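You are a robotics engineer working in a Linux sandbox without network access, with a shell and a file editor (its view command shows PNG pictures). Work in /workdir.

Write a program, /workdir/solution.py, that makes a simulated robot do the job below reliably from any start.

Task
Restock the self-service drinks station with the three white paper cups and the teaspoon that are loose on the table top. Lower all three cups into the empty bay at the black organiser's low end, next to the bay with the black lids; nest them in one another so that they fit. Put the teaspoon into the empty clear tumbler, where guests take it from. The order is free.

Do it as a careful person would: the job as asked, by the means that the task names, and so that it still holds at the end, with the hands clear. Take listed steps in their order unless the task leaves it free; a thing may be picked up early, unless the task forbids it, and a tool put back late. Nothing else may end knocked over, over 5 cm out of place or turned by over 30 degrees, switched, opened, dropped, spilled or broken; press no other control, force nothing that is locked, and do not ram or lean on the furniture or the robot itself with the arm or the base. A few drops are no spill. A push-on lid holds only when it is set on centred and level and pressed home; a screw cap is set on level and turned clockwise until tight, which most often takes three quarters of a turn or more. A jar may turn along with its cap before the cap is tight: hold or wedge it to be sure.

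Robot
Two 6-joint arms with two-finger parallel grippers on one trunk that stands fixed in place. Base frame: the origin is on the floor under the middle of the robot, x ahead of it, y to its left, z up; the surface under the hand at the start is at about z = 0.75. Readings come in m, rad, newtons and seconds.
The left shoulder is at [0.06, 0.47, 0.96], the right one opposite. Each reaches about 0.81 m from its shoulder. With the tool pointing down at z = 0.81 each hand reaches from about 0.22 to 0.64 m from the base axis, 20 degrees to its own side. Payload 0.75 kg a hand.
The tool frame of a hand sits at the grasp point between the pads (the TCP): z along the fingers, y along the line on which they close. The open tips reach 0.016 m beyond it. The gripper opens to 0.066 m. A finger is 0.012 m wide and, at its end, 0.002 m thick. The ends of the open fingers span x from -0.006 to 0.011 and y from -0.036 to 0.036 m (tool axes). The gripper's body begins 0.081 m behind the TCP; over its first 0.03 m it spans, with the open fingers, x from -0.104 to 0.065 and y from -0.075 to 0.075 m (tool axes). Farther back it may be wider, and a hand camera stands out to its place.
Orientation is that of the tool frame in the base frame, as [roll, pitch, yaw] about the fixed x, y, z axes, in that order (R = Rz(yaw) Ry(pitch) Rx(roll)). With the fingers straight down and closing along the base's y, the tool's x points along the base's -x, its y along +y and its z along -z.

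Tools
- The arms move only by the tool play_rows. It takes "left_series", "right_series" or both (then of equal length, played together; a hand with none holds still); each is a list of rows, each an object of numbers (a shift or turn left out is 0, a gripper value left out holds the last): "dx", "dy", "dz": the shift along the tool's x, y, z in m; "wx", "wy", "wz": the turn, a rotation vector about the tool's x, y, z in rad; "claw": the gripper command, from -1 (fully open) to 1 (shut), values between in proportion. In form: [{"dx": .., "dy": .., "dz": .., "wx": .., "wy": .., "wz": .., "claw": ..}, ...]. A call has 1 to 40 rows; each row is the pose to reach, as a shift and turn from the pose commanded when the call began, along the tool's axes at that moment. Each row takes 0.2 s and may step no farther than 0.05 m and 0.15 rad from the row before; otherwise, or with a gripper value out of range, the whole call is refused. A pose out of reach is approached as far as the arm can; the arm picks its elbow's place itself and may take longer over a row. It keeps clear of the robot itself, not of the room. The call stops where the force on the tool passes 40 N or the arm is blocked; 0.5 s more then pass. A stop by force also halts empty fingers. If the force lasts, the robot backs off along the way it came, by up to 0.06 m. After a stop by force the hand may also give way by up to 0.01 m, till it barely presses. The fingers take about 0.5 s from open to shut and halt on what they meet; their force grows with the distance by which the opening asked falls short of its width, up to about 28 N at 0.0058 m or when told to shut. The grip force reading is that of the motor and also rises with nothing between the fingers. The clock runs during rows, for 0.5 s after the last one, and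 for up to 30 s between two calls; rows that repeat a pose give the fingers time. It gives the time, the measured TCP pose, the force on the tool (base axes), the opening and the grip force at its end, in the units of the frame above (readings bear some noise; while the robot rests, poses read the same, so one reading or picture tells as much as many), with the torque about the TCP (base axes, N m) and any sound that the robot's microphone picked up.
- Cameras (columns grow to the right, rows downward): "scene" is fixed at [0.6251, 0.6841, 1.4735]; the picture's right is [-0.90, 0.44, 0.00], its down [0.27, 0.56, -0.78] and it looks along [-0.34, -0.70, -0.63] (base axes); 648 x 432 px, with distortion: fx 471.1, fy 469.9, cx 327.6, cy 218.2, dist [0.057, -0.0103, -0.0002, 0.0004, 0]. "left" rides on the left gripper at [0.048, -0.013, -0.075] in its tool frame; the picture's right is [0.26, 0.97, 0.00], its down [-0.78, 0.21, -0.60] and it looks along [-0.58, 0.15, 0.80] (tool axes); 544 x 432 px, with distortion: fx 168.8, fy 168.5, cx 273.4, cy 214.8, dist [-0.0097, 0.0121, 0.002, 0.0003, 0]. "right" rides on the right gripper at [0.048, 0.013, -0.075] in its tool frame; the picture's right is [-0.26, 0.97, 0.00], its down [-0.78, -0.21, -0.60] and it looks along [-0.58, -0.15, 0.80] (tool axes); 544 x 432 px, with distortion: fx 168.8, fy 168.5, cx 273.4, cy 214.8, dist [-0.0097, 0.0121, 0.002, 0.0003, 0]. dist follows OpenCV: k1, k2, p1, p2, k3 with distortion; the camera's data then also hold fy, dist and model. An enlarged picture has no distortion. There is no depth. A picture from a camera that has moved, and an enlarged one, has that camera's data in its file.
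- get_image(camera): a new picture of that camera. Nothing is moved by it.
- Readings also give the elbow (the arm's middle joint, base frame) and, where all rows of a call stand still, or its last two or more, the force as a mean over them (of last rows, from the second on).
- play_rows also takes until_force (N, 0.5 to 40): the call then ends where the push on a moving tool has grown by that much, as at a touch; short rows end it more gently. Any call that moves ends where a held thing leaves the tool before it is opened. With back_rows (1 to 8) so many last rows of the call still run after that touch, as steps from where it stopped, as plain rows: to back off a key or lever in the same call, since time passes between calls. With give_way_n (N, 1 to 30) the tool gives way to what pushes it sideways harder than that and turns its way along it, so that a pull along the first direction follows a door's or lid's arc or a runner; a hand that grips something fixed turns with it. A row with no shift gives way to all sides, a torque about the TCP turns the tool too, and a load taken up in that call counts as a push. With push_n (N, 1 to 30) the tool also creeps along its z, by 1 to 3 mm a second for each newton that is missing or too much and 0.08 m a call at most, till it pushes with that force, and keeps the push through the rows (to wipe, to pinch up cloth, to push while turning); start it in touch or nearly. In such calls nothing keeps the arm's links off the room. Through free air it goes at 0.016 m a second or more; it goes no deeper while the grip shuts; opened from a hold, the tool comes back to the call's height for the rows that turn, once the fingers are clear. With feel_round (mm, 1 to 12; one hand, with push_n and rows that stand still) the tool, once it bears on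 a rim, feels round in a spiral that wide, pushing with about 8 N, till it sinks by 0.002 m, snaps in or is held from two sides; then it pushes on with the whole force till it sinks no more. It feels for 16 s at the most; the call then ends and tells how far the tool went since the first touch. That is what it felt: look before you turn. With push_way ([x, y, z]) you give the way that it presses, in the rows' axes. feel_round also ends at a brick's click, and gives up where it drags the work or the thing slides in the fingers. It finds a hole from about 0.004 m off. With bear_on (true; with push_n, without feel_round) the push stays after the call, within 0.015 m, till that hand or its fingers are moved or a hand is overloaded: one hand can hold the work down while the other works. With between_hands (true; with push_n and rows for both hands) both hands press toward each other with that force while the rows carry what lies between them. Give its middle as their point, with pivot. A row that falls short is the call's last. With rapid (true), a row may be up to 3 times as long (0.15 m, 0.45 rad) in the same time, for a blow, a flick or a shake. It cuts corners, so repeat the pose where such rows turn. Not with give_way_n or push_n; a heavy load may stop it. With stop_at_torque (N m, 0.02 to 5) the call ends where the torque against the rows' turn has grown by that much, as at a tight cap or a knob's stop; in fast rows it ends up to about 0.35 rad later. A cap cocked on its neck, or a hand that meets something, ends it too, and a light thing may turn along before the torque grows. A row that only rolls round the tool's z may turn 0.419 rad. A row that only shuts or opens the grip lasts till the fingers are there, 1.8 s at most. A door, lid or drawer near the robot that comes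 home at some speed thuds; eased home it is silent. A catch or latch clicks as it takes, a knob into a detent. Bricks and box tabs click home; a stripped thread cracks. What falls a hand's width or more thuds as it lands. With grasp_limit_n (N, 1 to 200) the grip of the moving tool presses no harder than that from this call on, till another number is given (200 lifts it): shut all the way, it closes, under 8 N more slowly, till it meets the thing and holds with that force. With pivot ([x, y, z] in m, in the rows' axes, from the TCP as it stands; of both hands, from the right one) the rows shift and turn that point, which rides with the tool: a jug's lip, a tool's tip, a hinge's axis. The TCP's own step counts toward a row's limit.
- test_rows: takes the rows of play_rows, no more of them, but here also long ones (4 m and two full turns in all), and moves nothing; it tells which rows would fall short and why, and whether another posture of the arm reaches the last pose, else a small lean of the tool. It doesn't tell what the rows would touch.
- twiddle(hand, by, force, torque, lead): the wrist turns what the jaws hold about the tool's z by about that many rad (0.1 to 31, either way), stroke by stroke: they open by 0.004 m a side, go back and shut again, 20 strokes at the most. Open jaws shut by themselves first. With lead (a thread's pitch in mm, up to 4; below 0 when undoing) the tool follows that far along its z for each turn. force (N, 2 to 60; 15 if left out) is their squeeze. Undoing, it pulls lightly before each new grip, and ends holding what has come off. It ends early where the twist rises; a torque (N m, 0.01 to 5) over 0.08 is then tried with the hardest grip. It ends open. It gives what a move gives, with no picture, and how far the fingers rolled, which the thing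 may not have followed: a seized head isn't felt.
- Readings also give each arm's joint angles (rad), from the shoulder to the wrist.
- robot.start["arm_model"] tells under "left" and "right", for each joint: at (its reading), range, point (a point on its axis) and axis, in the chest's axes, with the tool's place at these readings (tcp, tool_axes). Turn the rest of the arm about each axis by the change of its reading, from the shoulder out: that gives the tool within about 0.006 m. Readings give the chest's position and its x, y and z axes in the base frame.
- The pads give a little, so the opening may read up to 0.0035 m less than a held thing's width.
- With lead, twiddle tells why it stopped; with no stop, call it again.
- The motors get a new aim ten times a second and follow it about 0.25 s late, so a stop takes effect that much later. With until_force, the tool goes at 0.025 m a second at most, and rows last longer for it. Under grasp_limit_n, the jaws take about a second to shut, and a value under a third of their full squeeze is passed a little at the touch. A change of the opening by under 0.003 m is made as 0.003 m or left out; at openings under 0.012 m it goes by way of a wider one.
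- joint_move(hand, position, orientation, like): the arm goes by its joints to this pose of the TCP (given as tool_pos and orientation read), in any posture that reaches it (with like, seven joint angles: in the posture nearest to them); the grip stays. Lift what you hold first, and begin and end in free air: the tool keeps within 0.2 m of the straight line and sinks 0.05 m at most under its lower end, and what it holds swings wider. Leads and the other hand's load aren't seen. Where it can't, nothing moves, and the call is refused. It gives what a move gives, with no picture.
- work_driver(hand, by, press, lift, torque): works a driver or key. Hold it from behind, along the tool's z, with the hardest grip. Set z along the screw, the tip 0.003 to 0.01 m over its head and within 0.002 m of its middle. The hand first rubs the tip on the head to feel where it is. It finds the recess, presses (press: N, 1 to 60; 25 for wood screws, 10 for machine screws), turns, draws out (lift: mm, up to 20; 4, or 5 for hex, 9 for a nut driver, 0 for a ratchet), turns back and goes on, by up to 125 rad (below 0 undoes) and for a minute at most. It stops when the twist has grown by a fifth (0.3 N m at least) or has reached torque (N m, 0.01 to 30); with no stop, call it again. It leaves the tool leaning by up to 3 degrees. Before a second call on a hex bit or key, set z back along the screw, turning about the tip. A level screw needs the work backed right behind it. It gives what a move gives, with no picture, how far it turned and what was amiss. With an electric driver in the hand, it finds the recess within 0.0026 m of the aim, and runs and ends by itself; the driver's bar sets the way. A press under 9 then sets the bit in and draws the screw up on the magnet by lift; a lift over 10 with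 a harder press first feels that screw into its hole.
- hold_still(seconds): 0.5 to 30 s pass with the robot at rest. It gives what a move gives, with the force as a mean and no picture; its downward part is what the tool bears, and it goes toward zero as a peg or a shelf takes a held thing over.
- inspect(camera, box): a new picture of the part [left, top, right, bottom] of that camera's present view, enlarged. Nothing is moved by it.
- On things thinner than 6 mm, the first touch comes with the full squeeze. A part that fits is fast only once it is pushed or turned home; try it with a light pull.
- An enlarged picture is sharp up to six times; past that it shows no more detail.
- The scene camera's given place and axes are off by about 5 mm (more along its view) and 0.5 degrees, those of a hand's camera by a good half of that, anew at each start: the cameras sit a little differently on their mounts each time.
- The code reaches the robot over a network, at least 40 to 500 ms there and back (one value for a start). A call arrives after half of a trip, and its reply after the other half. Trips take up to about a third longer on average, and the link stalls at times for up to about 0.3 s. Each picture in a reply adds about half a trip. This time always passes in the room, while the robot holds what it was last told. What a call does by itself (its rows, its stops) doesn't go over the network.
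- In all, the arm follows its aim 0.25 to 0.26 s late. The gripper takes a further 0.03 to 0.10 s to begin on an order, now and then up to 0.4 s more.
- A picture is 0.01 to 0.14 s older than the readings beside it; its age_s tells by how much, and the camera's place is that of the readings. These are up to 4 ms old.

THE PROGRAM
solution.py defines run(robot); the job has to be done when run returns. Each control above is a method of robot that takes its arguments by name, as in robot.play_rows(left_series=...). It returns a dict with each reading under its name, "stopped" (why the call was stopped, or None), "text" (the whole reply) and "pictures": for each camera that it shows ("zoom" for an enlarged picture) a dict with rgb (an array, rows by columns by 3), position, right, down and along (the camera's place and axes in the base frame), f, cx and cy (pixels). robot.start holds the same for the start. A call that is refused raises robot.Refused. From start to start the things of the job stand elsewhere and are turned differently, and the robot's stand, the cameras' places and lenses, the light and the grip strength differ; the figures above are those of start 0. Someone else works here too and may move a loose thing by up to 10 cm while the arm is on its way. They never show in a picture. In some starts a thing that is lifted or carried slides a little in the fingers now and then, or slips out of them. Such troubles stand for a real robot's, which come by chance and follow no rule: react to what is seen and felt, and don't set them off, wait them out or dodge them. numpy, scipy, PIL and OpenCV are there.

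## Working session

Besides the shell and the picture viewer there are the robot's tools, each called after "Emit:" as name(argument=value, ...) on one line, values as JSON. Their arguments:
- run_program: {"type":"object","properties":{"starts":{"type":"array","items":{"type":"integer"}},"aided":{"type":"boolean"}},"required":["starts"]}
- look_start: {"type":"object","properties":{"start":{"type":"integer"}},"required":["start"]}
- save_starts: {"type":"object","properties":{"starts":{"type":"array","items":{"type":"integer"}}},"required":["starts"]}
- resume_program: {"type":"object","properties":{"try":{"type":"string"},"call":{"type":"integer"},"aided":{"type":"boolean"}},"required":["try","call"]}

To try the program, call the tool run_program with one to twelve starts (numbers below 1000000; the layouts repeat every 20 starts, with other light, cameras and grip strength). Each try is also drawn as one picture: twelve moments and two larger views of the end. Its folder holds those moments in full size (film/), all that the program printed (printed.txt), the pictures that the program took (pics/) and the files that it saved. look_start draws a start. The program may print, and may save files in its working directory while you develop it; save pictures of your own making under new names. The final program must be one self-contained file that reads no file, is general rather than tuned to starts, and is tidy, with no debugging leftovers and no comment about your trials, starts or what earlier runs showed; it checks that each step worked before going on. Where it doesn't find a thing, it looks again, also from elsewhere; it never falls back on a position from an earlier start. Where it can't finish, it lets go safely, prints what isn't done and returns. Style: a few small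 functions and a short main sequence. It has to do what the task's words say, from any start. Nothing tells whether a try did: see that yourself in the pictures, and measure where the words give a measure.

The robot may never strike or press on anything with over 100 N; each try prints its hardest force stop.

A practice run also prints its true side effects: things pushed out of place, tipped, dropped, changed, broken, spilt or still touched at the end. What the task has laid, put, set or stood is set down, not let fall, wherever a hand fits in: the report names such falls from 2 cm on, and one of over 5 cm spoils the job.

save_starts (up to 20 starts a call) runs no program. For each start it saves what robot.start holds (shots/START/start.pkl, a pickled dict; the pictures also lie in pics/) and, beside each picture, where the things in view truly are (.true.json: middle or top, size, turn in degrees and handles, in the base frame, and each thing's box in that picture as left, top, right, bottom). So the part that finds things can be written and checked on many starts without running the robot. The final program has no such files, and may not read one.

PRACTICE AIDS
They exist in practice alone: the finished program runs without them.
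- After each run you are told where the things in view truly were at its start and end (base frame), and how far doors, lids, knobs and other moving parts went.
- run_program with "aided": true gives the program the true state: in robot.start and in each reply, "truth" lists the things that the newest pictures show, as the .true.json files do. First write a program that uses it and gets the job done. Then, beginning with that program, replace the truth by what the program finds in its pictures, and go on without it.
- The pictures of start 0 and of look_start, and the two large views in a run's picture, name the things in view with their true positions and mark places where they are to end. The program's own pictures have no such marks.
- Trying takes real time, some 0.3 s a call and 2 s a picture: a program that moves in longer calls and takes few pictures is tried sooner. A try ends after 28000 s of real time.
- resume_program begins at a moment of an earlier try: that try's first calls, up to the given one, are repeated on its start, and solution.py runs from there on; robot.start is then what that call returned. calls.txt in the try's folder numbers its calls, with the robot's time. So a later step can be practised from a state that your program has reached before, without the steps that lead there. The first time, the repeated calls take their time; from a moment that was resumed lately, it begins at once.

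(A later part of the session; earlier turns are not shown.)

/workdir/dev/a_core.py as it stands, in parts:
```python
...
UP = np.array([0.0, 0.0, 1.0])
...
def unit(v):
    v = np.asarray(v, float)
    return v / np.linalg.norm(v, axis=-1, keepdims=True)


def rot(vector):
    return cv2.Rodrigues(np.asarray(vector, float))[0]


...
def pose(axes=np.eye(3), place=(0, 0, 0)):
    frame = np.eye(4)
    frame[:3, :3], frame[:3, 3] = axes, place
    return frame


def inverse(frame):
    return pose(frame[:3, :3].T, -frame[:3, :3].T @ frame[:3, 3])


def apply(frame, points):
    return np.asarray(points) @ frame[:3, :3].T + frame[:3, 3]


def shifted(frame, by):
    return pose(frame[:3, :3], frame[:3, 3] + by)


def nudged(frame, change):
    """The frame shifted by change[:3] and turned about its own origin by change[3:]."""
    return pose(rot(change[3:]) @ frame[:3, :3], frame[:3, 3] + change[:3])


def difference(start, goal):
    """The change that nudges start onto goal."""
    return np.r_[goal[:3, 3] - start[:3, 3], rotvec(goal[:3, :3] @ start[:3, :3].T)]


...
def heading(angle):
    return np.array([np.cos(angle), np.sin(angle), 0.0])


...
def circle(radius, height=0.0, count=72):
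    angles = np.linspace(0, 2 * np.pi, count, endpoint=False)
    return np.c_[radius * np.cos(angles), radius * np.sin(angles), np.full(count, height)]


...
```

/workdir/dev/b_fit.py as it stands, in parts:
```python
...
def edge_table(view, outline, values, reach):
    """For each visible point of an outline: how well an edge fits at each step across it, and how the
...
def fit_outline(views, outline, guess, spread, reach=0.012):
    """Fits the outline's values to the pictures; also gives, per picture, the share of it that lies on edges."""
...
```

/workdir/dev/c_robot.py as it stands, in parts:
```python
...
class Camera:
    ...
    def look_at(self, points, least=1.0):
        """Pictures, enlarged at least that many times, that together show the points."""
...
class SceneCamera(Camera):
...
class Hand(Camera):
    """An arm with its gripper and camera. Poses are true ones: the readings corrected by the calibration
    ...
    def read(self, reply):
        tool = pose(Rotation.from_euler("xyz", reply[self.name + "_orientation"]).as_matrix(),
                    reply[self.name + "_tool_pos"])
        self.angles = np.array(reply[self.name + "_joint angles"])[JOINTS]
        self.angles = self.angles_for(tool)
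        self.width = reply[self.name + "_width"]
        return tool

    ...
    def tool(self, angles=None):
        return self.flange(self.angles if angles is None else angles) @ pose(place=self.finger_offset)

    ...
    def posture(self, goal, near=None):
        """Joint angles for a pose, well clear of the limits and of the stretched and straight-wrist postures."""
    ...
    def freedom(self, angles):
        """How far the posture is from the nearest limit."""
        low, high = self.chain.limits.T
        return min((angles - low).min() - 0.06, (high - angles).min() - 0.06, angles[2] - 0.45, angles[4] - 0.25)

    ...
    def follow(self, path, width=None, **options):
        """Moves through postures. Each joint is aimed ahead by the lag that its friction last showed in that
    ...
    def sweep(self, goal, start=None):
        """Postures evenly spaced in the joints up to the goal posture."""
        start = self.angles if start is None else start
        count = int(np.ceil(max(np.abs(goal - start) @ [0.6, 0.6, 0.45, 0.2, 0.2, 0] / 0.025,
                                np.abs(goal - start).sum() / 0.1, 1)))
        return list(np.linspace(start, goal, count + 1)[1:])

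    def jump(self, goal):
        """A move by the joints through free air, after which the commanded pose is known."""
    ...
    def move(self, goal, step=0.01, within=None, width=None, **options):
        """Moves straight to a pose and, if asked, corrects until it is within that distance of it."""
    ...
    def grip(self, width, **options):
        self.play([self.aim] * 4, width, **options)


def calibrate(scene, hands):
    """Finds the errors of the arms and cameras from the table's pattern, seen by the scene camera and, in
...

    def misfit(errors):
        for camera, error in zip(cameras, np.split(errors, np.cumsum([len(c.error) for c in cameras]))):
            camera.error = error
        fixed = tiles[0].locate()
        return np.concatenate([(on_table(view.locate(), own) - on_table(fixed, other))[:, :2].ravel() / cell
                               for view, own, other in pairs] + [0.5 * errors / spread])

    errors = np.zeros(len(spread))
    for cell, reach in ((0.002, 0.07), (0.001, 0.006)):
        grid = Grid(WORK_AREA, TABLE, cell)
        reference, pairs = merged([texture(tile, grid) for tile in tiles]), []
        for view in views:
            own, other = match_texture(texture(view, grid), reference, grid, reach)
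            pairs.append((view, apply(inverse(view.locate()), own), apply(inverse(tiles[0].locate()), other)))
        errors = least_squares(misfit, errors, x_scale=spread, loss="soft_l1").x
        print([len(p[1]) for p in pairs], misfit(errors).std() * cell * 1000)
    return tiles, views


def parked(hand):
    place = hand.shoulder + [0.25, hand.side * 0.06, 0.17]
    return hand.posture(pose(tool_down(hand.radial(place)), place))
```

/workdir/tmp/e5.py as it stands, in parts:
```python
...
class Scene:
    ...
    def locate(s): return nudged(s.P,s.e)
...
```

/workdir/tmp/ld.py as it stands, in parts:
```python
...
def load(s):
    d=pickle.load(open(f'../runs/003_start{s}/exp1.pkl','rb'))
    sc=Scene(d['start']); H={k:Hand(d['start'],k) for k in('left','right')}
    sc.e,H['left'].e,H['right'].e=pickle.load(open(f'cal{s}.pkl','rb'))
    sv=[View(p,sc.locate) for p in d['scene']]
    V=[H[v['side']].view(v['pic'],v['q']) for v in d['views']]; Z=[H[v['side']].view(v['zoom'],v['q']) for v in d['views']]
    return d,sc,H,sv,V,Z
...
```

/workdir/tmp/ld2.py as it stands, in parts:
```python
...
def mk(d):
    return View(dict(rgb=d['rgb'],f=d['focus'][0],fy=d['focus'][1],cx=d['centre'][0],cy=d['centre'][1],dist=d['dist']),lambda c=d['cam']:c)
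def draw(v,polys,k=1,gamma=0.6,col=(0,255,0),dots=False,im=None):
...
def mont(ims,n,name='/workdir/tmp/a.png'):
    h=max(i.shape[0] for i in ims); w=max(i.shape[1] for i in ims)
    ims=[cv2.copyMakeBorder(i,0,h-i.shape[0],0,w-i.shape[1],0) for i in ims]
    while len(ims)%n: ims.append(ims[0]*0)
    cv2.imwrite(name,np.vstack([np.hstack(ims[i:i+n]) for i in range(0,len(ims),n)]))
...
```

View /workdir/tmp/a.png

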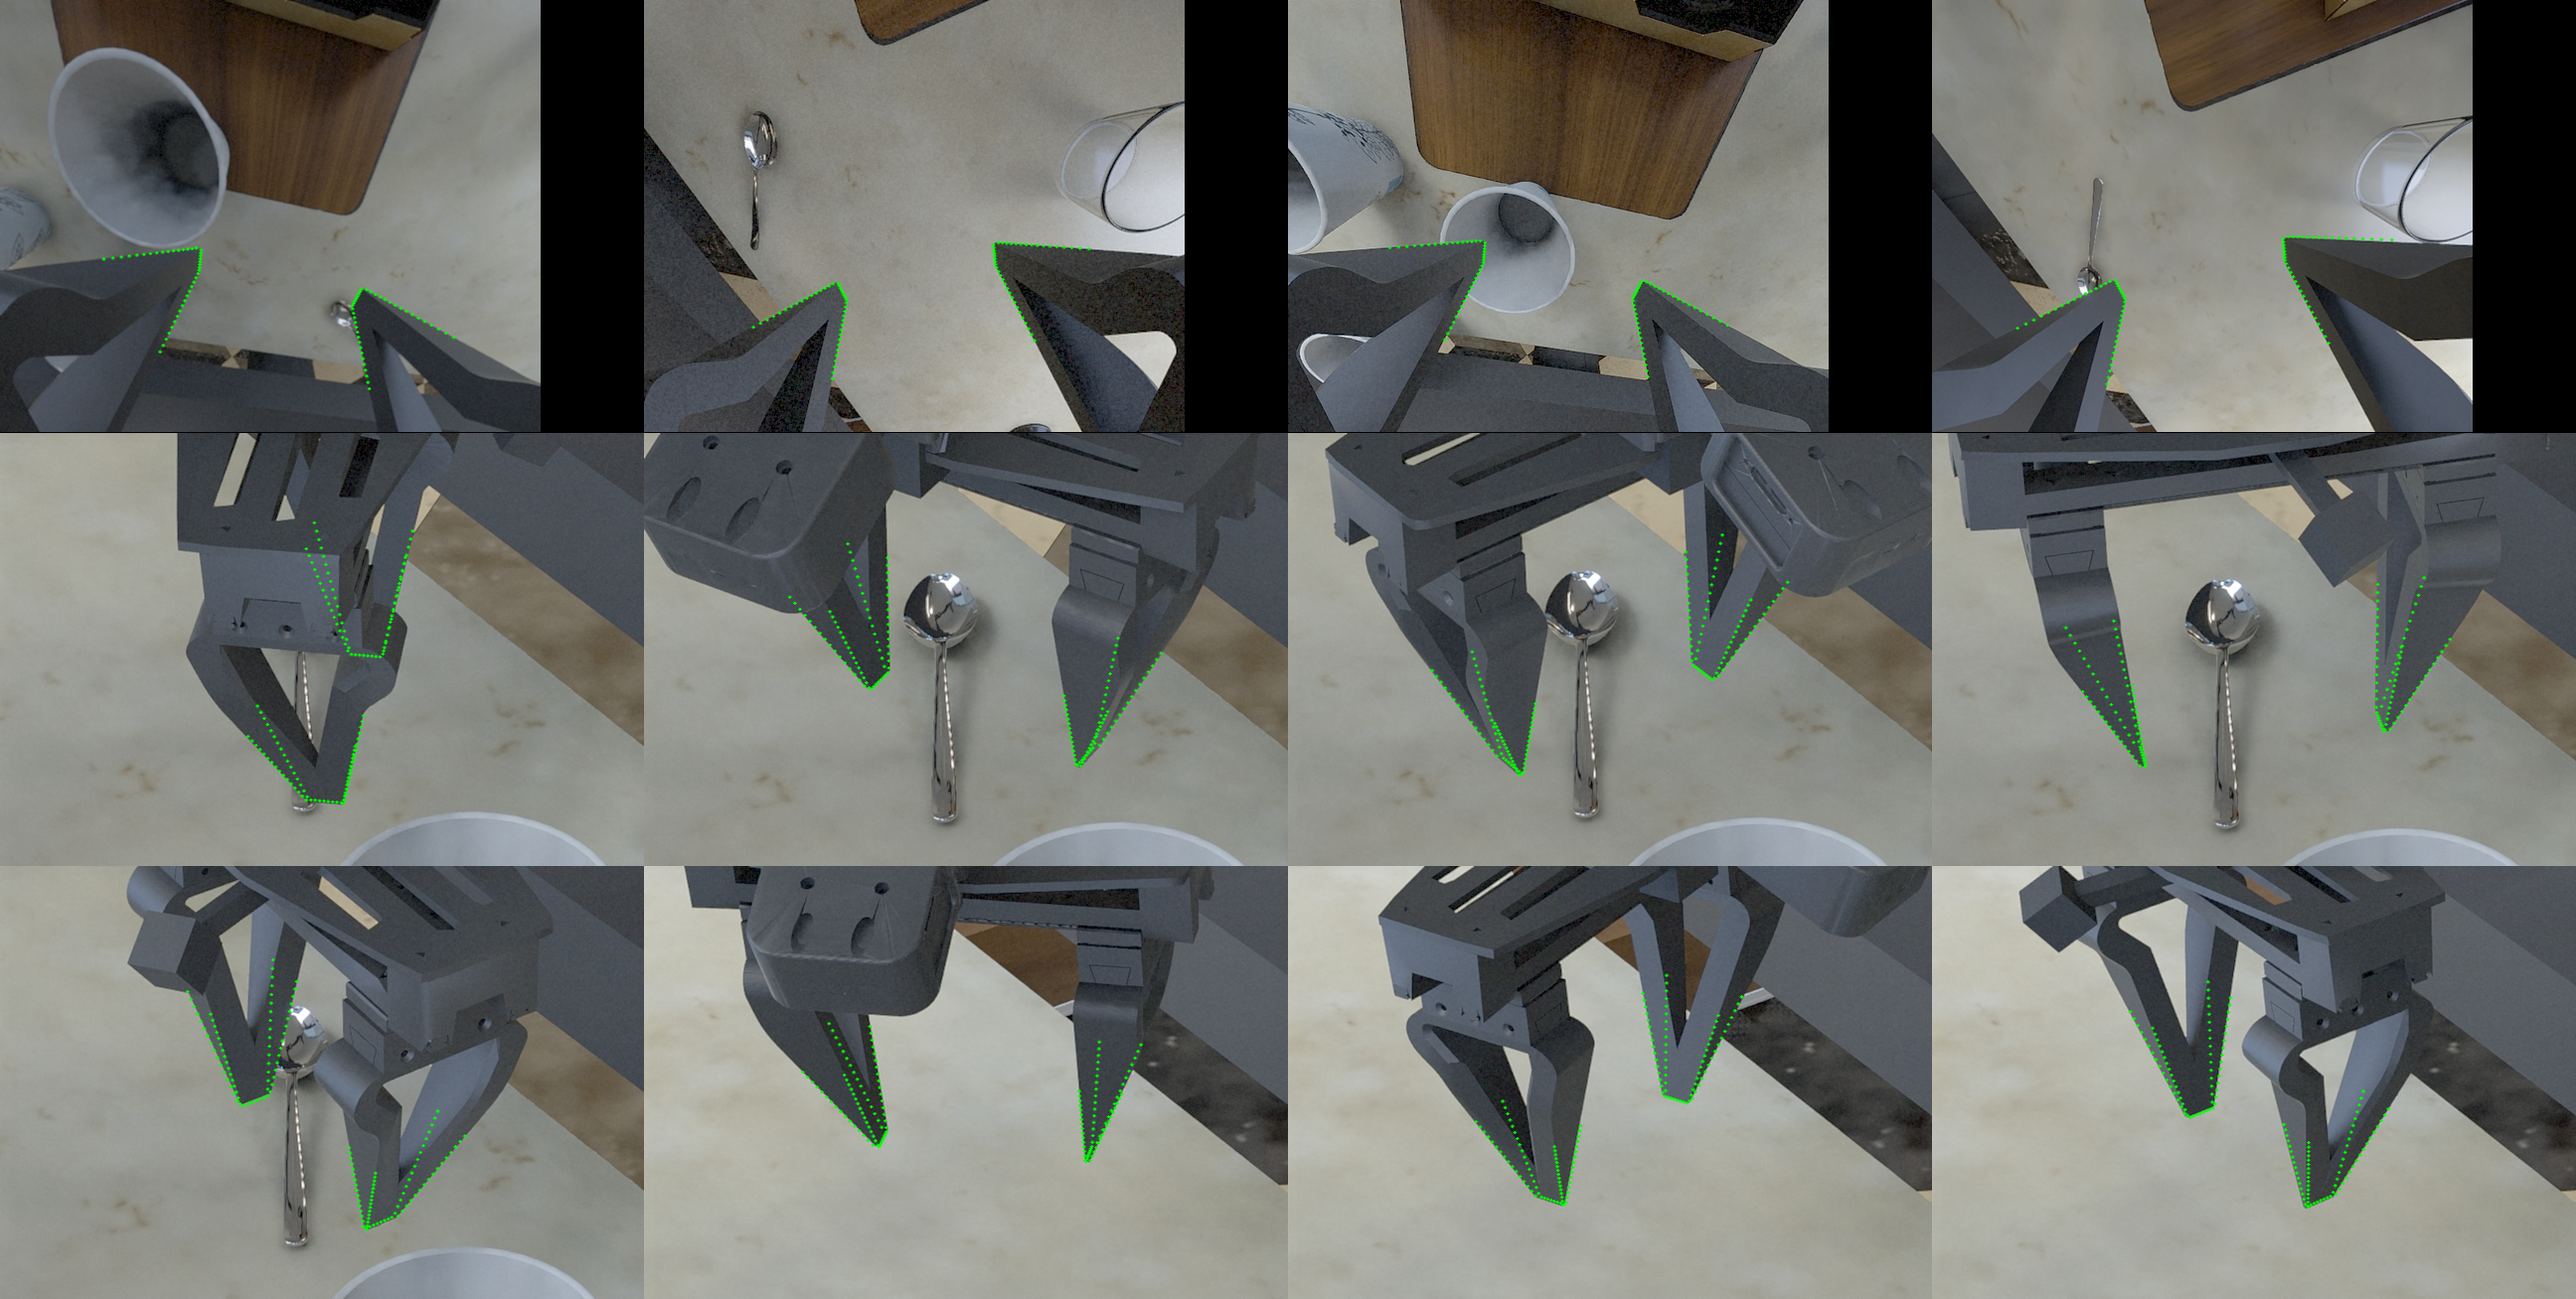

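```bash
cd /workdir && python - <<'EOF'
import re
s=open('dev/c_robot.py').read()
s=s.replace('''        print([len(p[1]) for p in pairs], misfit(errors).std() * cell * 1000)
''','''        misfit(errors)
''')
open('dev/c_robot.py','w').write(s)
EOF
cat > dev/exp3.py <<'EOF'


RIM, BASE, HEIGHT = 0.0434, 0.030, 0.129
RING = circle(1)
RING_ALONG = np.cross(UP, RING)


def rim_outline(frame):
    def outline(values, eye):
        f = nudged(frame, np.r_[values[:3], frame[:3, :2] @ values[3:5]])
        return apply(f, RIM * RING), RING_ALONG @ f[:3, :3].T, 0.0015, 1
    return outline


def fit_rim(views, frame, spread):
    v, sup = fit_outline(views, rim_outline(frame), np.zeros(5), spread)
    return nudged(frame, np.r_[v[:3], frame[:3, :2] @ v[3:5]]), sup


def rim_pinch(azimuth, lean, side=1):
    axes = rot(UP * azimuth) @ np.diag([-1.0, 1, -1]) @ rot([-side * 0.096, 0, 0]) @ rot([0, -lean, 0])
    return pose(axes, 0.0422 * heading(azimuth - side * np.pi / 2) - 0.007 * UP - axes @ [0.003, 0, 0.008])


def run(robot):
    import pickle
    scene, hands = SceneCamera(robot), [Hand(robot, "left"), Hand(robot, "right")]
    left, right = hands
    for hand in hands:
        hand.jump(parked(hand))
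    tiles, views = calibrate(scene, [left])
    out = []
    def dump(v): return dict(rgb=v.rgb, focus=v.focus, centre=v.centre, dist=v.dist, cam=v.locate())
    def truth():
        r = robot.get_image(camera='scene')
        return [t for t in r['truth'] if t['name'] in ('paper cup', 'teaspoon', 'tumbler')]
    def look(frame, tag, spread, cams):
        pts = apply(frame, np.r_[circle(0.055), circle(0.04, -0.135)])
        vs = [v for c in cams for v in c.look_at(pts)]
        f, sup = fit_rim(vs, frame, spread)
        print(tag, 'd', np.round(difference(frame, f) * 1000, 1), 'at', np.round(f[:3, 3], 4), 'axis', np.round(f[:3, 2], 3), np.round(sup, 2), 'w', left.width)
        out.append(dict(tag=tag, views=[dump(v) for v in vs], frame=f, tool=left.tool()))
        pickle.dump(out, open('exp3.pkl', 'wb'))
        return f, sup
    T = robot.start['truth']
    bay = np.array([t['top'] for t in T if 'bay' in t['name']][0])
    off = None
    for k in range(3):
        tr = truth()
        print([(t['name'], t['centre'], t['tilt']) for t in tr])
        cups = sorted([t for t in tr if t['name'] == 'paper cup' and t['centre'][0] < 0.54 and t['tilt'] < 5], key=lambda t: np.linalg.norm(bay - t['centre']))
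        if not cups: break
        cup = pose(place=[*cups[0]['centre'][:2], 0.879])
        cup, _ = look(cup, 'scene', [.005, .005, .0005, .001, .001], [scene])
        if off is None: off = np.r_[cup[:2, 3] - cups[0]['centre'][:2], 0]
        lean = 0.44
        best = max(np.arange(-3.14, 3.14, 0.1), key=lambda a: (lambda q: -9 if q is None else min(left.freedom(q), 0.5) - 0.05 * abs(q[5]))(left.posture(cup @ rim_pinch(a, lean))))
        grasp = rim_pinch(best, lean)
        high = shifted(cup @ grasp, UP * 0.14)
        left.follow(left.sweep(left.posture(high)), width=0.03)
        left.move(shifted(cup @ grasp, UP * 0.035))
        cup2, sup = look(cup, 'hover', [.004, .004, .002, .001, .001], [left, scene])
        if sup[0] < 0.4:
            print('LOST', truth())
            left.move(high); left.follow(left.sweep(parked(left)))
            continue
        cup = cup2
        left.move(shifted(cup @ grasp, UP * 0.02), within=0.002)
        print(left.move(cup @ grasp, step=0.005, within=0.0015), np.round(difference(left.tool(), cup @ grasp) * 1000, 1))
        left.grip(0)
        cup, _ = look(cup, 'shut', [.002, .002, .002, .03, .03], [left, scene])
        held = inverse(left.tool()) @ cup
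        h = 0.15 if k else 0.14
        print(left.move(shifted(left.tool(), UP * h)))
        cup, _ = look(left.tool() @ held, 'lifted', [.002, .002, .002, .05, .05], [left, scene])
        held = inverse(left.tool()) @ cup
        print([(t['name'], t['centre'], t['tilt']) for t in truth()])
        target = bay + off + UP * HEIGHT if k == 0 else stack[:3, 3] + UP * 0.018
        top = np.r_[target[:2], cup[2, 3]]
        a = max(np.arange(-3.14, 3.14, 0.1), key=lambda a: (lambda q: -9 if q is None else left.freedom(q))(left.posture(pose(rot(UP * a), top) @ inverse(held))))
        goal = pose(rot(UP * a), top) @ inverse(held)
        print('posture', left.posture(goal))
        print(left.move(goal, step=0.02))
        cup, sup = look(left.tool() @ held, 'above', [.002, .002, .002, .05, .05], [left, scene])
        held = inverse(left.tool()) @ cup
        print([(t['name'], t['centre'], t['tilt']) for t in truth()])
        left.move(pose(rot(UP * a), top) @ inverse(held), within=0.002)
        for dz in (0.05, 0.002):
            goal = pose(rot(UP * a), target + UP * dz) @ inverse(held)
            print(left.move(goal, step=0.006, within=0.002), np.round(difference(left.tool(), goal) * 1000, 1))
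        cup, sup = look(left.tool() @ held, 'down', [.002, .002, .002, .05, .05], [left, scene])
        left.grip(0.022)
        left.move(shifted(left.tool(), UP * 0.04))
        stack, sup = look(shifted(cup, -UP * 0.003), 'left', [.003, .003, .005, .02, .02], [left, scene])
        left.move(shifted(left.tool(), UP * 0.08))
        left.follow(left.sweep(parked(left)))
    print([(t['name'], t['centre'], t['tilt']) for t in truth()])
EOF
cat dev/a_core.py dev/b_fit.py dev/c_robot.py dev/exp3.py > solution.py; python -c "import solution"
```

```text
(no output)
```

Emit:
run_program(starts=[0], aided=true)

```text
start 0: the program ran to its end; ended at 260 s after 131 calls; force stops 0; side effects: organiser was pushed out of place; picture: runs/005_start0/film.png
truly, at the start (base frame, m): paper cup middle [0.451, 0.171, 0.815], turned 73.0 degrees; front left organiser bay top [0.596, 0.163, 0.753], turned -90.0 degrees; paper cup middle [0.422, 0.314, 0.815], turned 23.0 degrees; paper cup middle [0.249, 0.207, 0.815], turned -137.0 degrees; teaspoon middle [0.351, -0.042, 0.757], turned 176.0 degrees; tumbler middle [0.483, -0.198, 0.796], turned 140.0 degrees; cup lid middle [0.596, 0.037, 0.791], turned 120.0 degrees; cup lid middle [0.596, 0.037, 0.785], turned 30.0 degrees; cup lid middle [0.596, 0.037, 0.779], turned -60.0 degrees; cup lid middle [0.313, 0.481, 0.779], turned -115.0 degrees
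truly, at the end (base frame, m): paper cup middle [0.65, 0.184, 0.818], turned -6.0 degrees; front left organiser bay top [0.655, 0.177, 0.753], turned -95.0 degrees; paper cup middle [0.65, 0.184, 0.834], turned -74.0 degrees; paper cup middle [0.5, 0.195, 0.787], turned -134.0 degrees; teaspoon middle [0.351, -0.042, 0.757], turned 176.0 degrees; tumbler middle [0.483, -0.198, 0.796], turned 140.0 degrees; cup lid middle [0.313, 0.481, 0.779], turned -115.0 degrees; cup lid middle [0.313, 0.481, 0.773], turned 178.0 degrees; cup lid middle [0.313, 0.481, 0.767], turned 110.0 degrees; plastic bag middle [0.38, 0.497, 0.773]; cup lid middle [0.44, 0.509, 0.785], turned -48.0 degrees; cup lid middle [0.44, 0.509, 0.779], turned -115.0 degrees; cup lid middle [0.44, 0.509, 0.767], turned 110.0 degrees; wooden tray middle [0.378, 0.486, 0.758], turned -90.0 degrees; cup lid middle [0.515, -0.675, 0.758], turned 10.0 degrees
0.1324399   1.14570055 -0.75384956]
None
above d [ 0.1 -0.8  1.4 -8.8 -9.6 -0. ] at [0.583  0.1605 1.0237] axis [-0.008  0.003  1.   ] [0.54 0.82] w 0.0011
[('paper cup', [0.592, 0.163, 0.818], 0), ('paper cup', [0.592, 0.162, 0.96], 0), ('paper cup', [0.249, 0.207, 0.815], 0), ('teaspoon', [0.351, -0.042, 0.757], 0), ('tumbler', [0.483, -0.198, 0.796], 0)]
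None [ 0.1  0.5 -0.2  0.2 -0.7  0. ]
None [ 0.8  0.1 -0.3  2.2  0.1 -1.7]
down d [-0.2 -0.8  0.   8.2 10.  -0. ] at [0.5818 0.1608 0.9026] axis [ 0.01  -0.006  1.   ] [0.58 0.71] w 0.0011
left d [ -1.    0.6  -1.5  -5.8 -12.6  -0. ] at [0.5808 0.1614 0.8981] axis [-0.003 -0.     1.   ] [0.82 0.94] w 0.0222
[('paper cup', [0.59, 0.163, 0.818], 0), ('paper cup', [0.59, 0.163, 0.834], 0), ('paper cup', [0.249, 0.207, 0.815], 0), ('teaspoon', [0.351, -0.042, 0.757], 0), ('tumbler', [0.483, -0.198, 0.796], 0)]
scene d [-10.4   2.3  -1.7   2.7  -1.8   0. ] at [0.2386 0.2093 0.8773] axis [-0.002 -0.003  1.   ] [1.] w 0.0222
hover d [ 1.5  1.2  2.  -0.7 -0.7 -0. ] at [0.2401 0.2105 0.8794] axis [-0.002 -0.002  1.   ] [0.82 1.  ] w 0.03
None [ 0.8 -0.2 -0.3 -3.3 -0.6  1.8]
shut d [-1.7 -0.7 -0.2  4.9 -1.2  0. ] at [0.2384 0.2099 0.8792] axis [-0.004 -0.007  1.   ] [0.53 0.89] w 0.0011
None
lifted d [ -0.2  -0.6  -0.3 -32.5   6.4   0.3] at [0.2366 0.2097 1.0255] axis [0.013 0.014 1.   ] [0.35 0.89] w 0.0007
[('paper cup', [0.59, 0.163, 0.818], 0), ('paper cup', [0.59, 0.163, 0.834], 0), ('paper cup', [0.245, 0.205, 0.961], 1), ('teaspoon', [0.351, -0.042, 0.757], 0), ('tumbler', [0.483, -0.198, 0.796], 0)]
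posture [ 0.56473345  0.50984858  1.01614089  0.10834303  1.13876469 -0.63952199]
None
above d [-0.4  0.2 -0.6 41.6 40.7 -0.7] at [0.5741 0.156  1.0301] axis [ 0.045 -0.03   0.999] [0.58 0.78] w 0.0011
[('paper cup', [0.601, 0.155, 0.822], 31), ('paper cup', [0.611, 0.155, 0.836], 32), ('paper cup', [0.58, 0.159, 0.966], 4), ('teaspoon', [0.351, -0.042, 0.757], 0), ('tumbler', [0.483, -0.198, 0.796], 0)]
None [-0.8  0.8 -1.   0.5  8.2  3.8]
None [-2.4  4.2 -9.4 13.2 18.9  4.1]
down d [ -1.4  -2.5   5.3 120.4 -29.7   2.7] at [0.5819 0.1546 0.9334] axis [-0.048 -0.107  0.993] [0.5  0.67] w 0.0015
left d [ -1.    6.4 -11.  -32.4  10.4  -0.5] at [0.5809 0.1609 0.9194] axis [-0.038 -0.075  0.996] [0.29 0.  ] w 0.0215
[('paper cup', [0.65, 0.184, 0.818], 0), ('paper cup', [0.65, 0.184, 0.834], 0), ('paper cup', [0.5, 0.195, 0.787], 83), ('teaspoon', [0.351, -0.042, 0.757], 0), ('tumbler', [0.483, -0.198, 0.796], 0)]
```

```bash
cd /workdir && cat runs/005_start0/printed.txt | head -30; cat > tmp/f5.py <<'EOF'
from ld2 import *
out=pickle.load(open(sys.argv[1],'rb'))
ims=[]
for o in out:
    if o['tag'] in sys.argv[2].split(','):
        for v in o['views'][:2]:
            im=draw(mk(v),[apply(o['frame'],circle(.0434)),apply(o['frame'],circle(.03,-.129))],dots=True,gamma=.6)
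            cv2.putText(im,o['tag'],(5,20),0,.7,(0,255,255),2); ims.append(cv2.resize(im,None,fx=.7,fy=.7,interpolation=cv2.INTER_AREA))
mont(ims[:16],4)
EOF
cd tmp && python f5.py ../runs/005_start0/exp3.pkl hover,lifted,above,down,left
```

```text
[('paper cup', [0.451, 0.171, 0.815], 0), ('paper cup', [0.422, 0.314, 0.815], 0), ('paper cup', [0.249, 0.207, 0.815], 0), ('teaspoon', [0.351, -0.042, 0.757], 0), ('tumbler', [0.483, -0.198, 0.796], 0)]
scene d [-9.5 -0.7 -1.5  1.7 -0.3  0. ] at [0.4415 0.1703 0.8775] axis [-0.    -0.002  1.   ] [1.] w 0.0659
hover d [ 0.4  1.1  1.4 -1.  -0.3 -0. ] at [0.4419 0.1714 0.8789] axis [-0.001 -0.001  1.   ] [0.62 1.  ] w 0.03
None [ 0.4 -0.2  0.   3.5 -3.1 -1.9]
shut d [0.7 1.5 2.3 3.9 5.9 0. ] at [0.4426 0.1729 0.8812] axis [ 0.005 -0.005  1.   ] [0.32 0.78] w 0.0019
None
lifted d [ -0.8   0.3  -0.8 -47.7 -54.2  -0.7] at [0.4421 0.1729 1.0115] axis [-0.036  0.019  0.999] [0.26 0.74] w 0.0007
[('paper cup', [0.453, 0.168, 0.945], 3), ('paper cup', [0.422, 0.314, 0.815], 0), ('paper cup', [0.249, 0.207, 0.815], 0), ('teaspoon', [0.351, -0.042, 0.757], 0), ('tumbler', [0.483, -0.198, 0.796], 0)]
posture [ 0.55282562  0.54903726  0.98980598  0.11586341  1.18143015 -0.7420488 ]
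None
above d [-2.6 -1.1 -1.1 -3.9 -9.6 -0. ] at [0.5841 0.1627 1.0083] axis [-0.013  0.002  1.   ] [0.51 0.76] w 0.0007
[('paper cup', [0.593, 0.164, 0.944], 0), ('paper cup', [0.422, 0.314, 0.815], 0), ('paper cup', [0.249, 0.207, 0.815], 0), ('teaspoon', [0.351, -0.042, 0.757], 0), ('tumbler', [0.483, -0.198, 0.796], 0)]
None [  0.1  -2.2   3.  -10.1  -0.5  -4.1]
None [ 0.6  0.5 -1.   1.1 -5.9 -1.6]
down d [-0.3 -0.8 -0.2  9.1  6.  -0.1] at [0.5855 0.161  0.8845] axis [ 0.012 -0.008  1.   ] [0.57 0.71] w 0.0007
left d [ -2.7   0.6   0.9  -7.  -15.3  -0. ] at [0.5828 0.1616 0.8823] axis [-0.003 -0.001  1.   ] [0.82 0.99] w 0.0218
[('paper cup', [0.592, 0.163, 0.818], 0), ('paper cup', [0.422, 0.314, 0.815], 0), ('paper cup', [0.249, 0.207, 0.815], 0), ('teaspoon', [0.351, -0.042, 0.757], 0), ('tumbler', [0.483, -0.198, 0.796], 0)]
scene d [-7.6  0.1 -1.6  2.2 -0.4  0. ] at [0.4144 0.3141 0.8774] axis [-0.    -0.002  1.   ] [1.] w 0.0218
hover d [ 0.3  1.   1.5  0.4 -0.2 -0. ] at [0.4147 0.3151 0.8789] axis [-0.001 -0.003  1.   ] [0.82 0.82] w 0.0296
None [ 0.3 -1.1  0.2  1.1  1.5 -7.6]
shut d [-0.9  0.7  0.5 -3.6 -6.4 -0. ] at [0.4138 0.3159 0.8794] axis [-0.007  0.001  1.   ] [0.39 0.72] w 0.0015
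None
lifted d [  0.   -0.4  -0.4 -41.  -17.8   0.2] at [0.4126 0.3134 1.0255] axis [-0.013  0.043  0.999] [0.46 0.64] w 0.0011
[('paper cup', [0.592, 0.163, 0.818], 0), ('paper cup', [0.421, 0.309, 0.962], 3), ('paper cup', [0.249, 0.207, 0.815], 0), ('teaspoon', [0.351, -0.042, 0.757], 0), ('tumbler', [0.483, -0.198, 0.796], 0)]
posture [ 0.55096222  0.5104036   1.01813149  0.1324399   1.14570055 -0.75384956]
None
above d [ 0.1 -0.8  1.4 -8.8 -9.6 -0. ] at [0.583  0.1605 1.0237] axis [-0.008  0.003  1.   ] [0.54 0.82] w 0.0011
[('paper cup', [0.592, 0.163, 0.818], 0), ('paper cup', [0.592, 0.162, 0.96], 0), ('paper cup', [0.249, 0.207, 0.815], 0), ('teaspoon', [0.351, -0.042, 0.757], 0), ('tumbler', [0.483, -0.198, 0.796], 0)]
None [ 0.1  0.5 -0.2  0.2 -0.7  0. ]
None [ 0.8  0.1 -0.3  2.2  0.1 -1.7]
```

View /workdir/tmp/a.png

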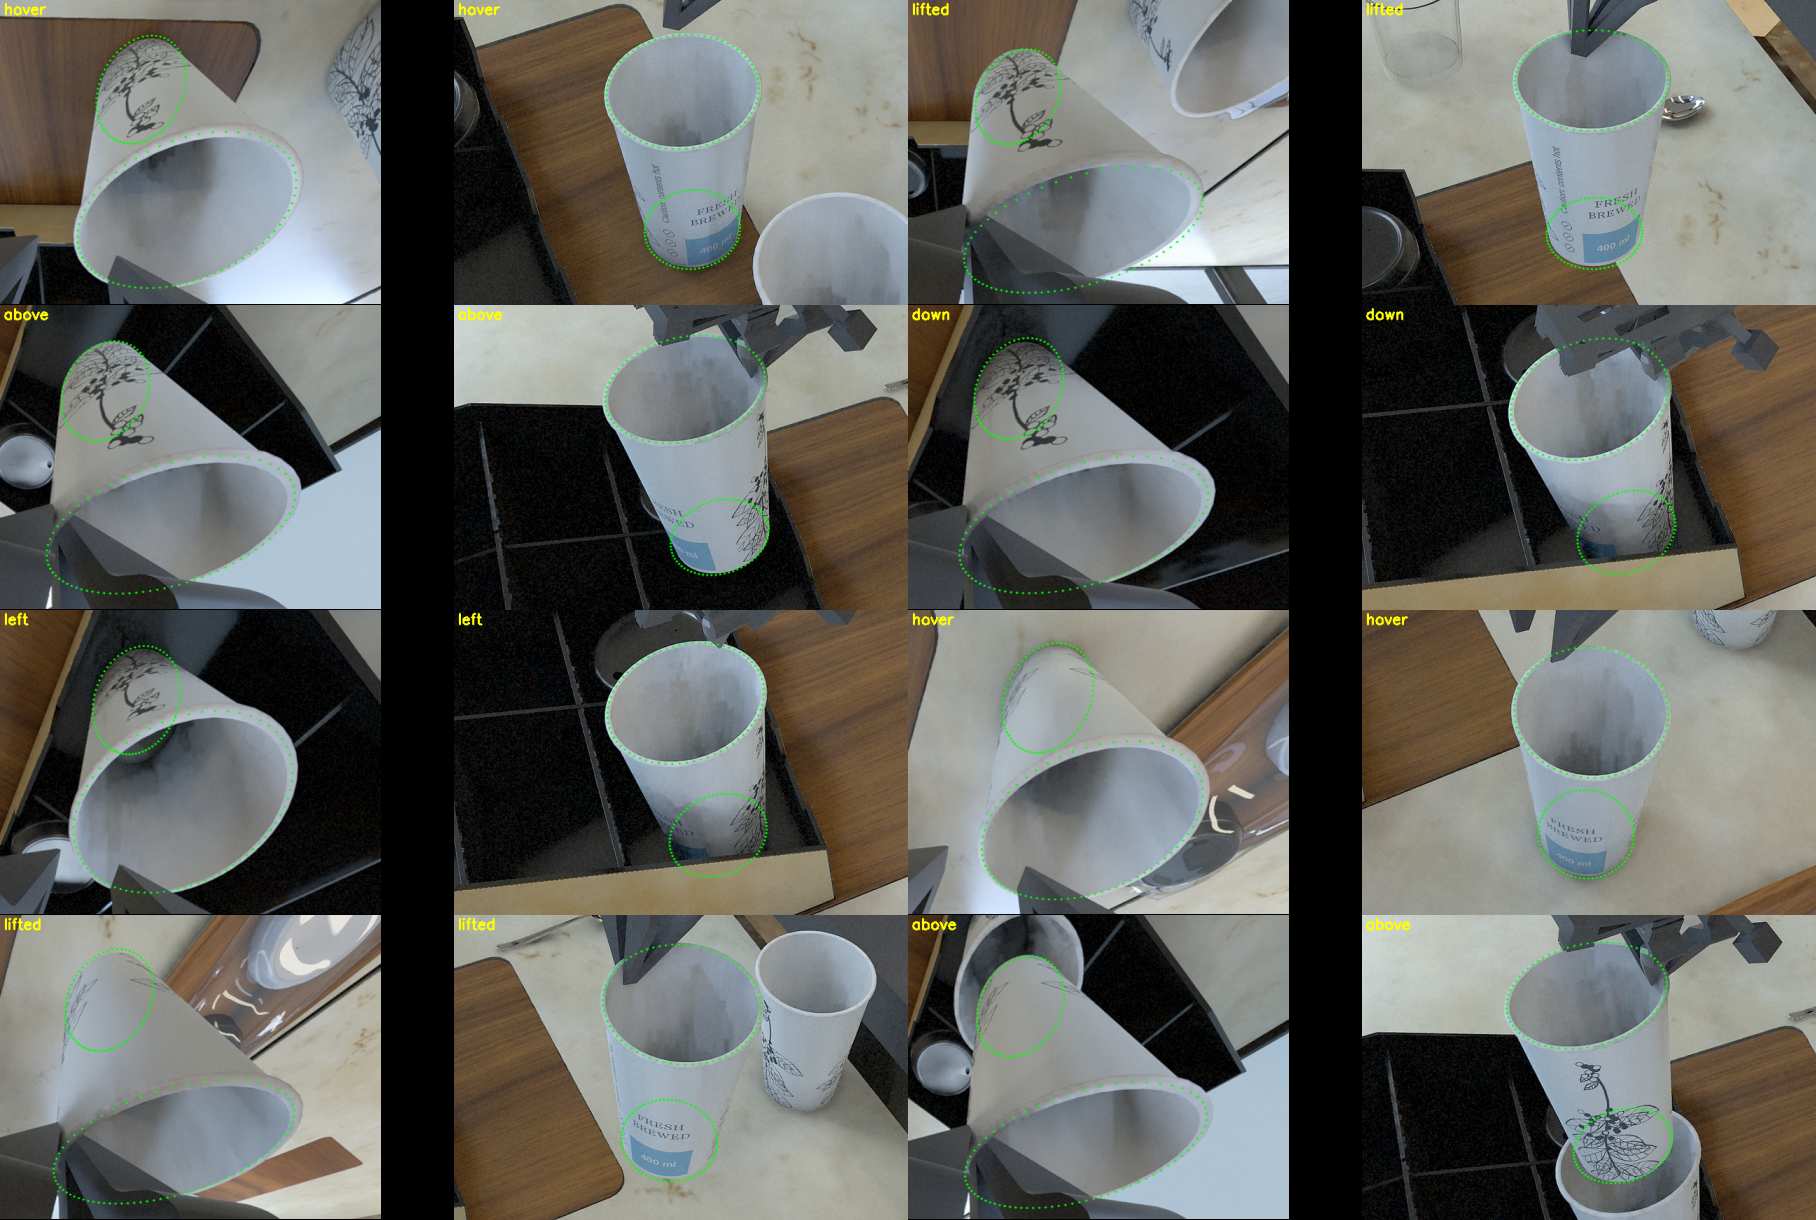

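View /workdir/runs/005_start0/film.png

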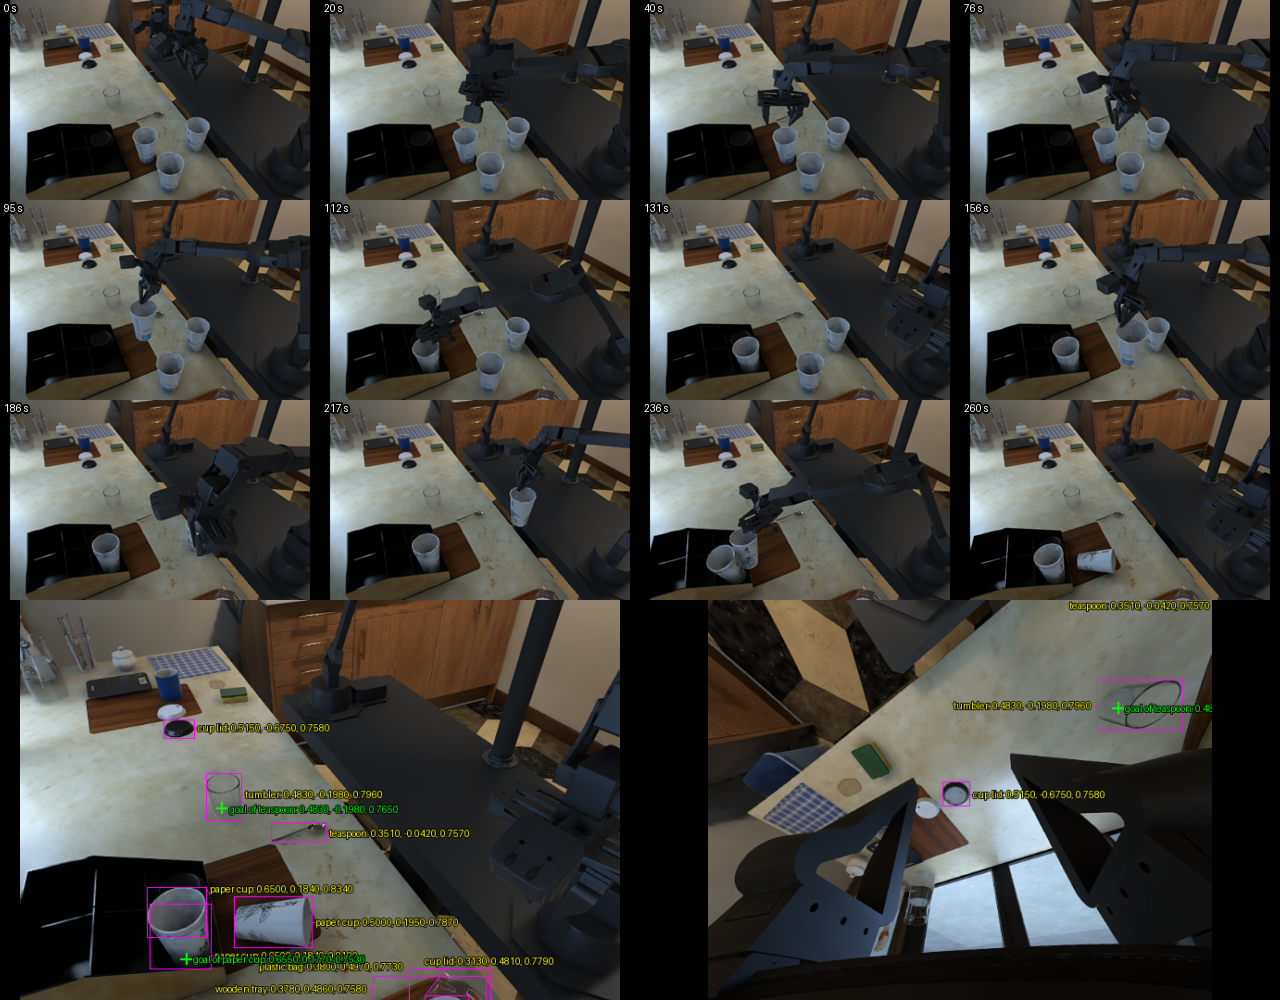

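```bash
cd /workdir && python - <<'EOF'
import cv2,numpy as np
ims=[cv2.imread(f'shots/{s}/pics/000_scene.png') for s in (9,11,19,4)]
ims=[(255*(i/255)**0.7).astype(np.uint8) for i in ims]
cv2.imwrite('tmp/a.png',np.vstack([np.hstack(ims[:2]),np.hstack(ims[2:])]))
EOF
```

```text
(no output)
```

View /workdir/tmp/a.png

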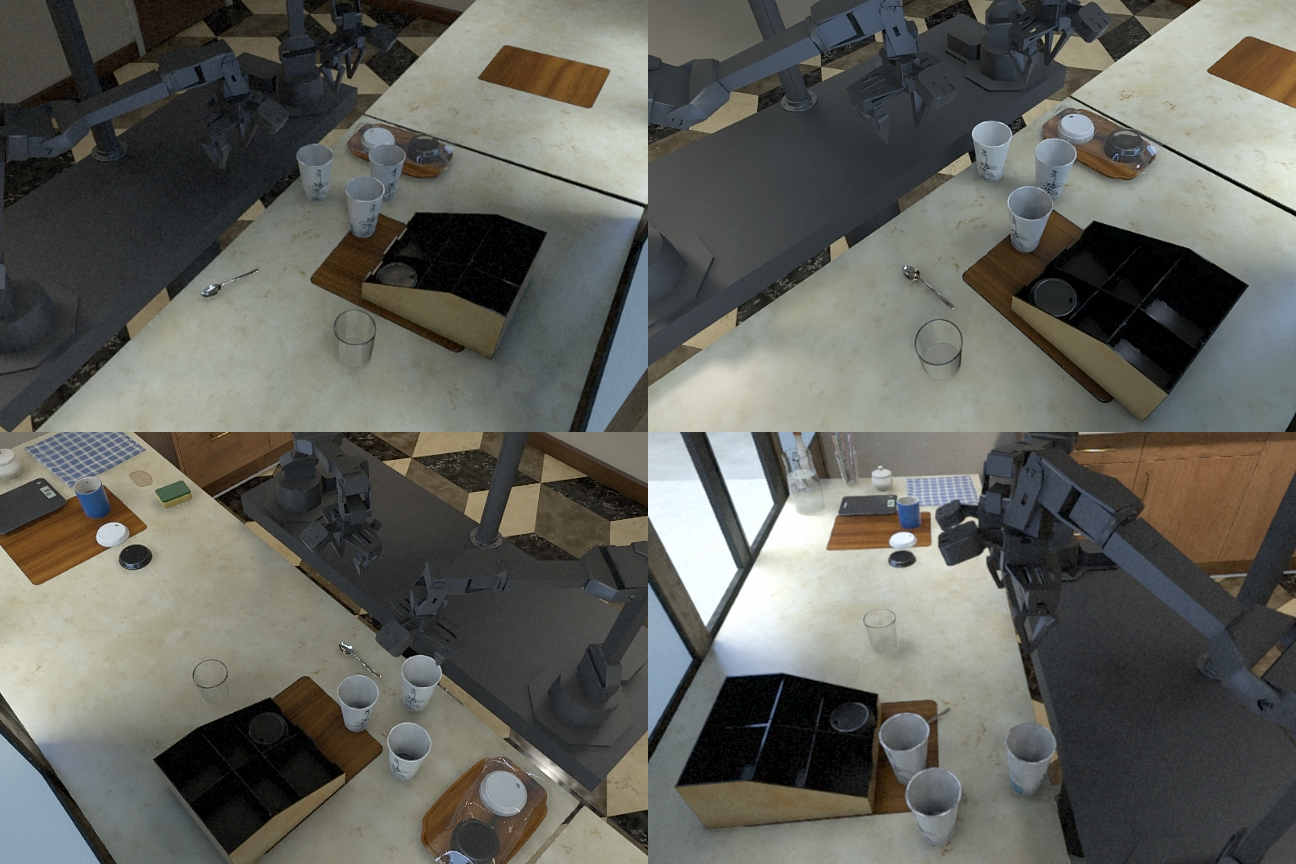

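```bash
cd /workdir && cp dev/b_fit.py tmp/oldfit.py && cat > tmp/f6.py <<'EOF'
from ld2 import *
exec(open('oldfit.py').read())
out=pickle.load(open('../runs/005_start0/exp3.pkl','rb'))
C=circle(1);T=np.cross(UP,C)
def cup(sh,eye,tube):
    rim,top,base,H=sh
    k=(top-base)/H
    half=np.arccos(np.clip((top+k*eye[2])/np.hypot(*eye[:2]),-1,1)); az=np.arctan2(eye[1],eye[0])
    z=np.linspace(-.012,-H+.004,20)
    P=[rim*C];A=[T]
    for s in(-1,1):
        h=heading(az+s*half); P.append((top+k*z)[:,None]*h+z[:,None]*UP); A.append(np.tile(unit(k*h+UP),(20,1)))
    a=az+np.linspace(-half,half,20); h=np.c_[np.cos(a),np.sin(a),0*a]
    P.append(base*h-H*UP);A.append(np.cross(UP,h))
    return np.concatenate(P),np.concatenate(A),np.r_[np.full(72,tube),np.zeros(60)],np.r_[np.ones(72),np.zeros(60)]
ims=[]
for o in out[:11]:
    if o['tag']=='scene': continue
    views=[mk(v) for v in o['views']]
    res=[]
    for tube in (.0012,.0015,.0018):
        def outline(v,eye):
            f=o['frame']@pose(rot([v[3],v[4],0]),v[:3]); p,a,r,s=cup(v[5:],apply(inverse(f),eye),tube)
            return apply(f,p),a@f[:3,:3].T,r,s
        v=np.r_[np.zeros(5),.0434,.0425,.0295,.129]
        for it in range(2): v,sup=fit_outline(views,outline,v,[.001,.001,.001,.015,.015,.0004,.0005,.0005,.0012],0.006)
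        sc=np.mean([edge_table(x,outline,v,0.0002)[0][:40,1].mean() for x in views])
        print(o['tag'],tube,v*1000,sup,round(sc,2))
EOF
cd tmp && python f6.py
```

```text
Traceback (most recent call last):
  File "/workdir/tmp/f6.py", line 26, in <module>
    for it in range(2): v,sup=fit_outline(views,outline,v,[.001,.001,.001,.015,.015,.0004,.0005,.0005,.0012],0.006)
                              ~~~~~~~~~~~^^^^^^^^^^^^^^^^^^^^^^^^^^^^^^^^^^^^^^^^^^^^^^^^^^^^^^^^^^^^^^^^^^^^^^^^^^
  File "<string>", line 61, in fit_outline
  File "<string>", line 61, in <genexpr>
  File "<string>", line 35, in edge_table
ValueError: operands could not be broadcast together with shapes (132,61) (132,) 
```

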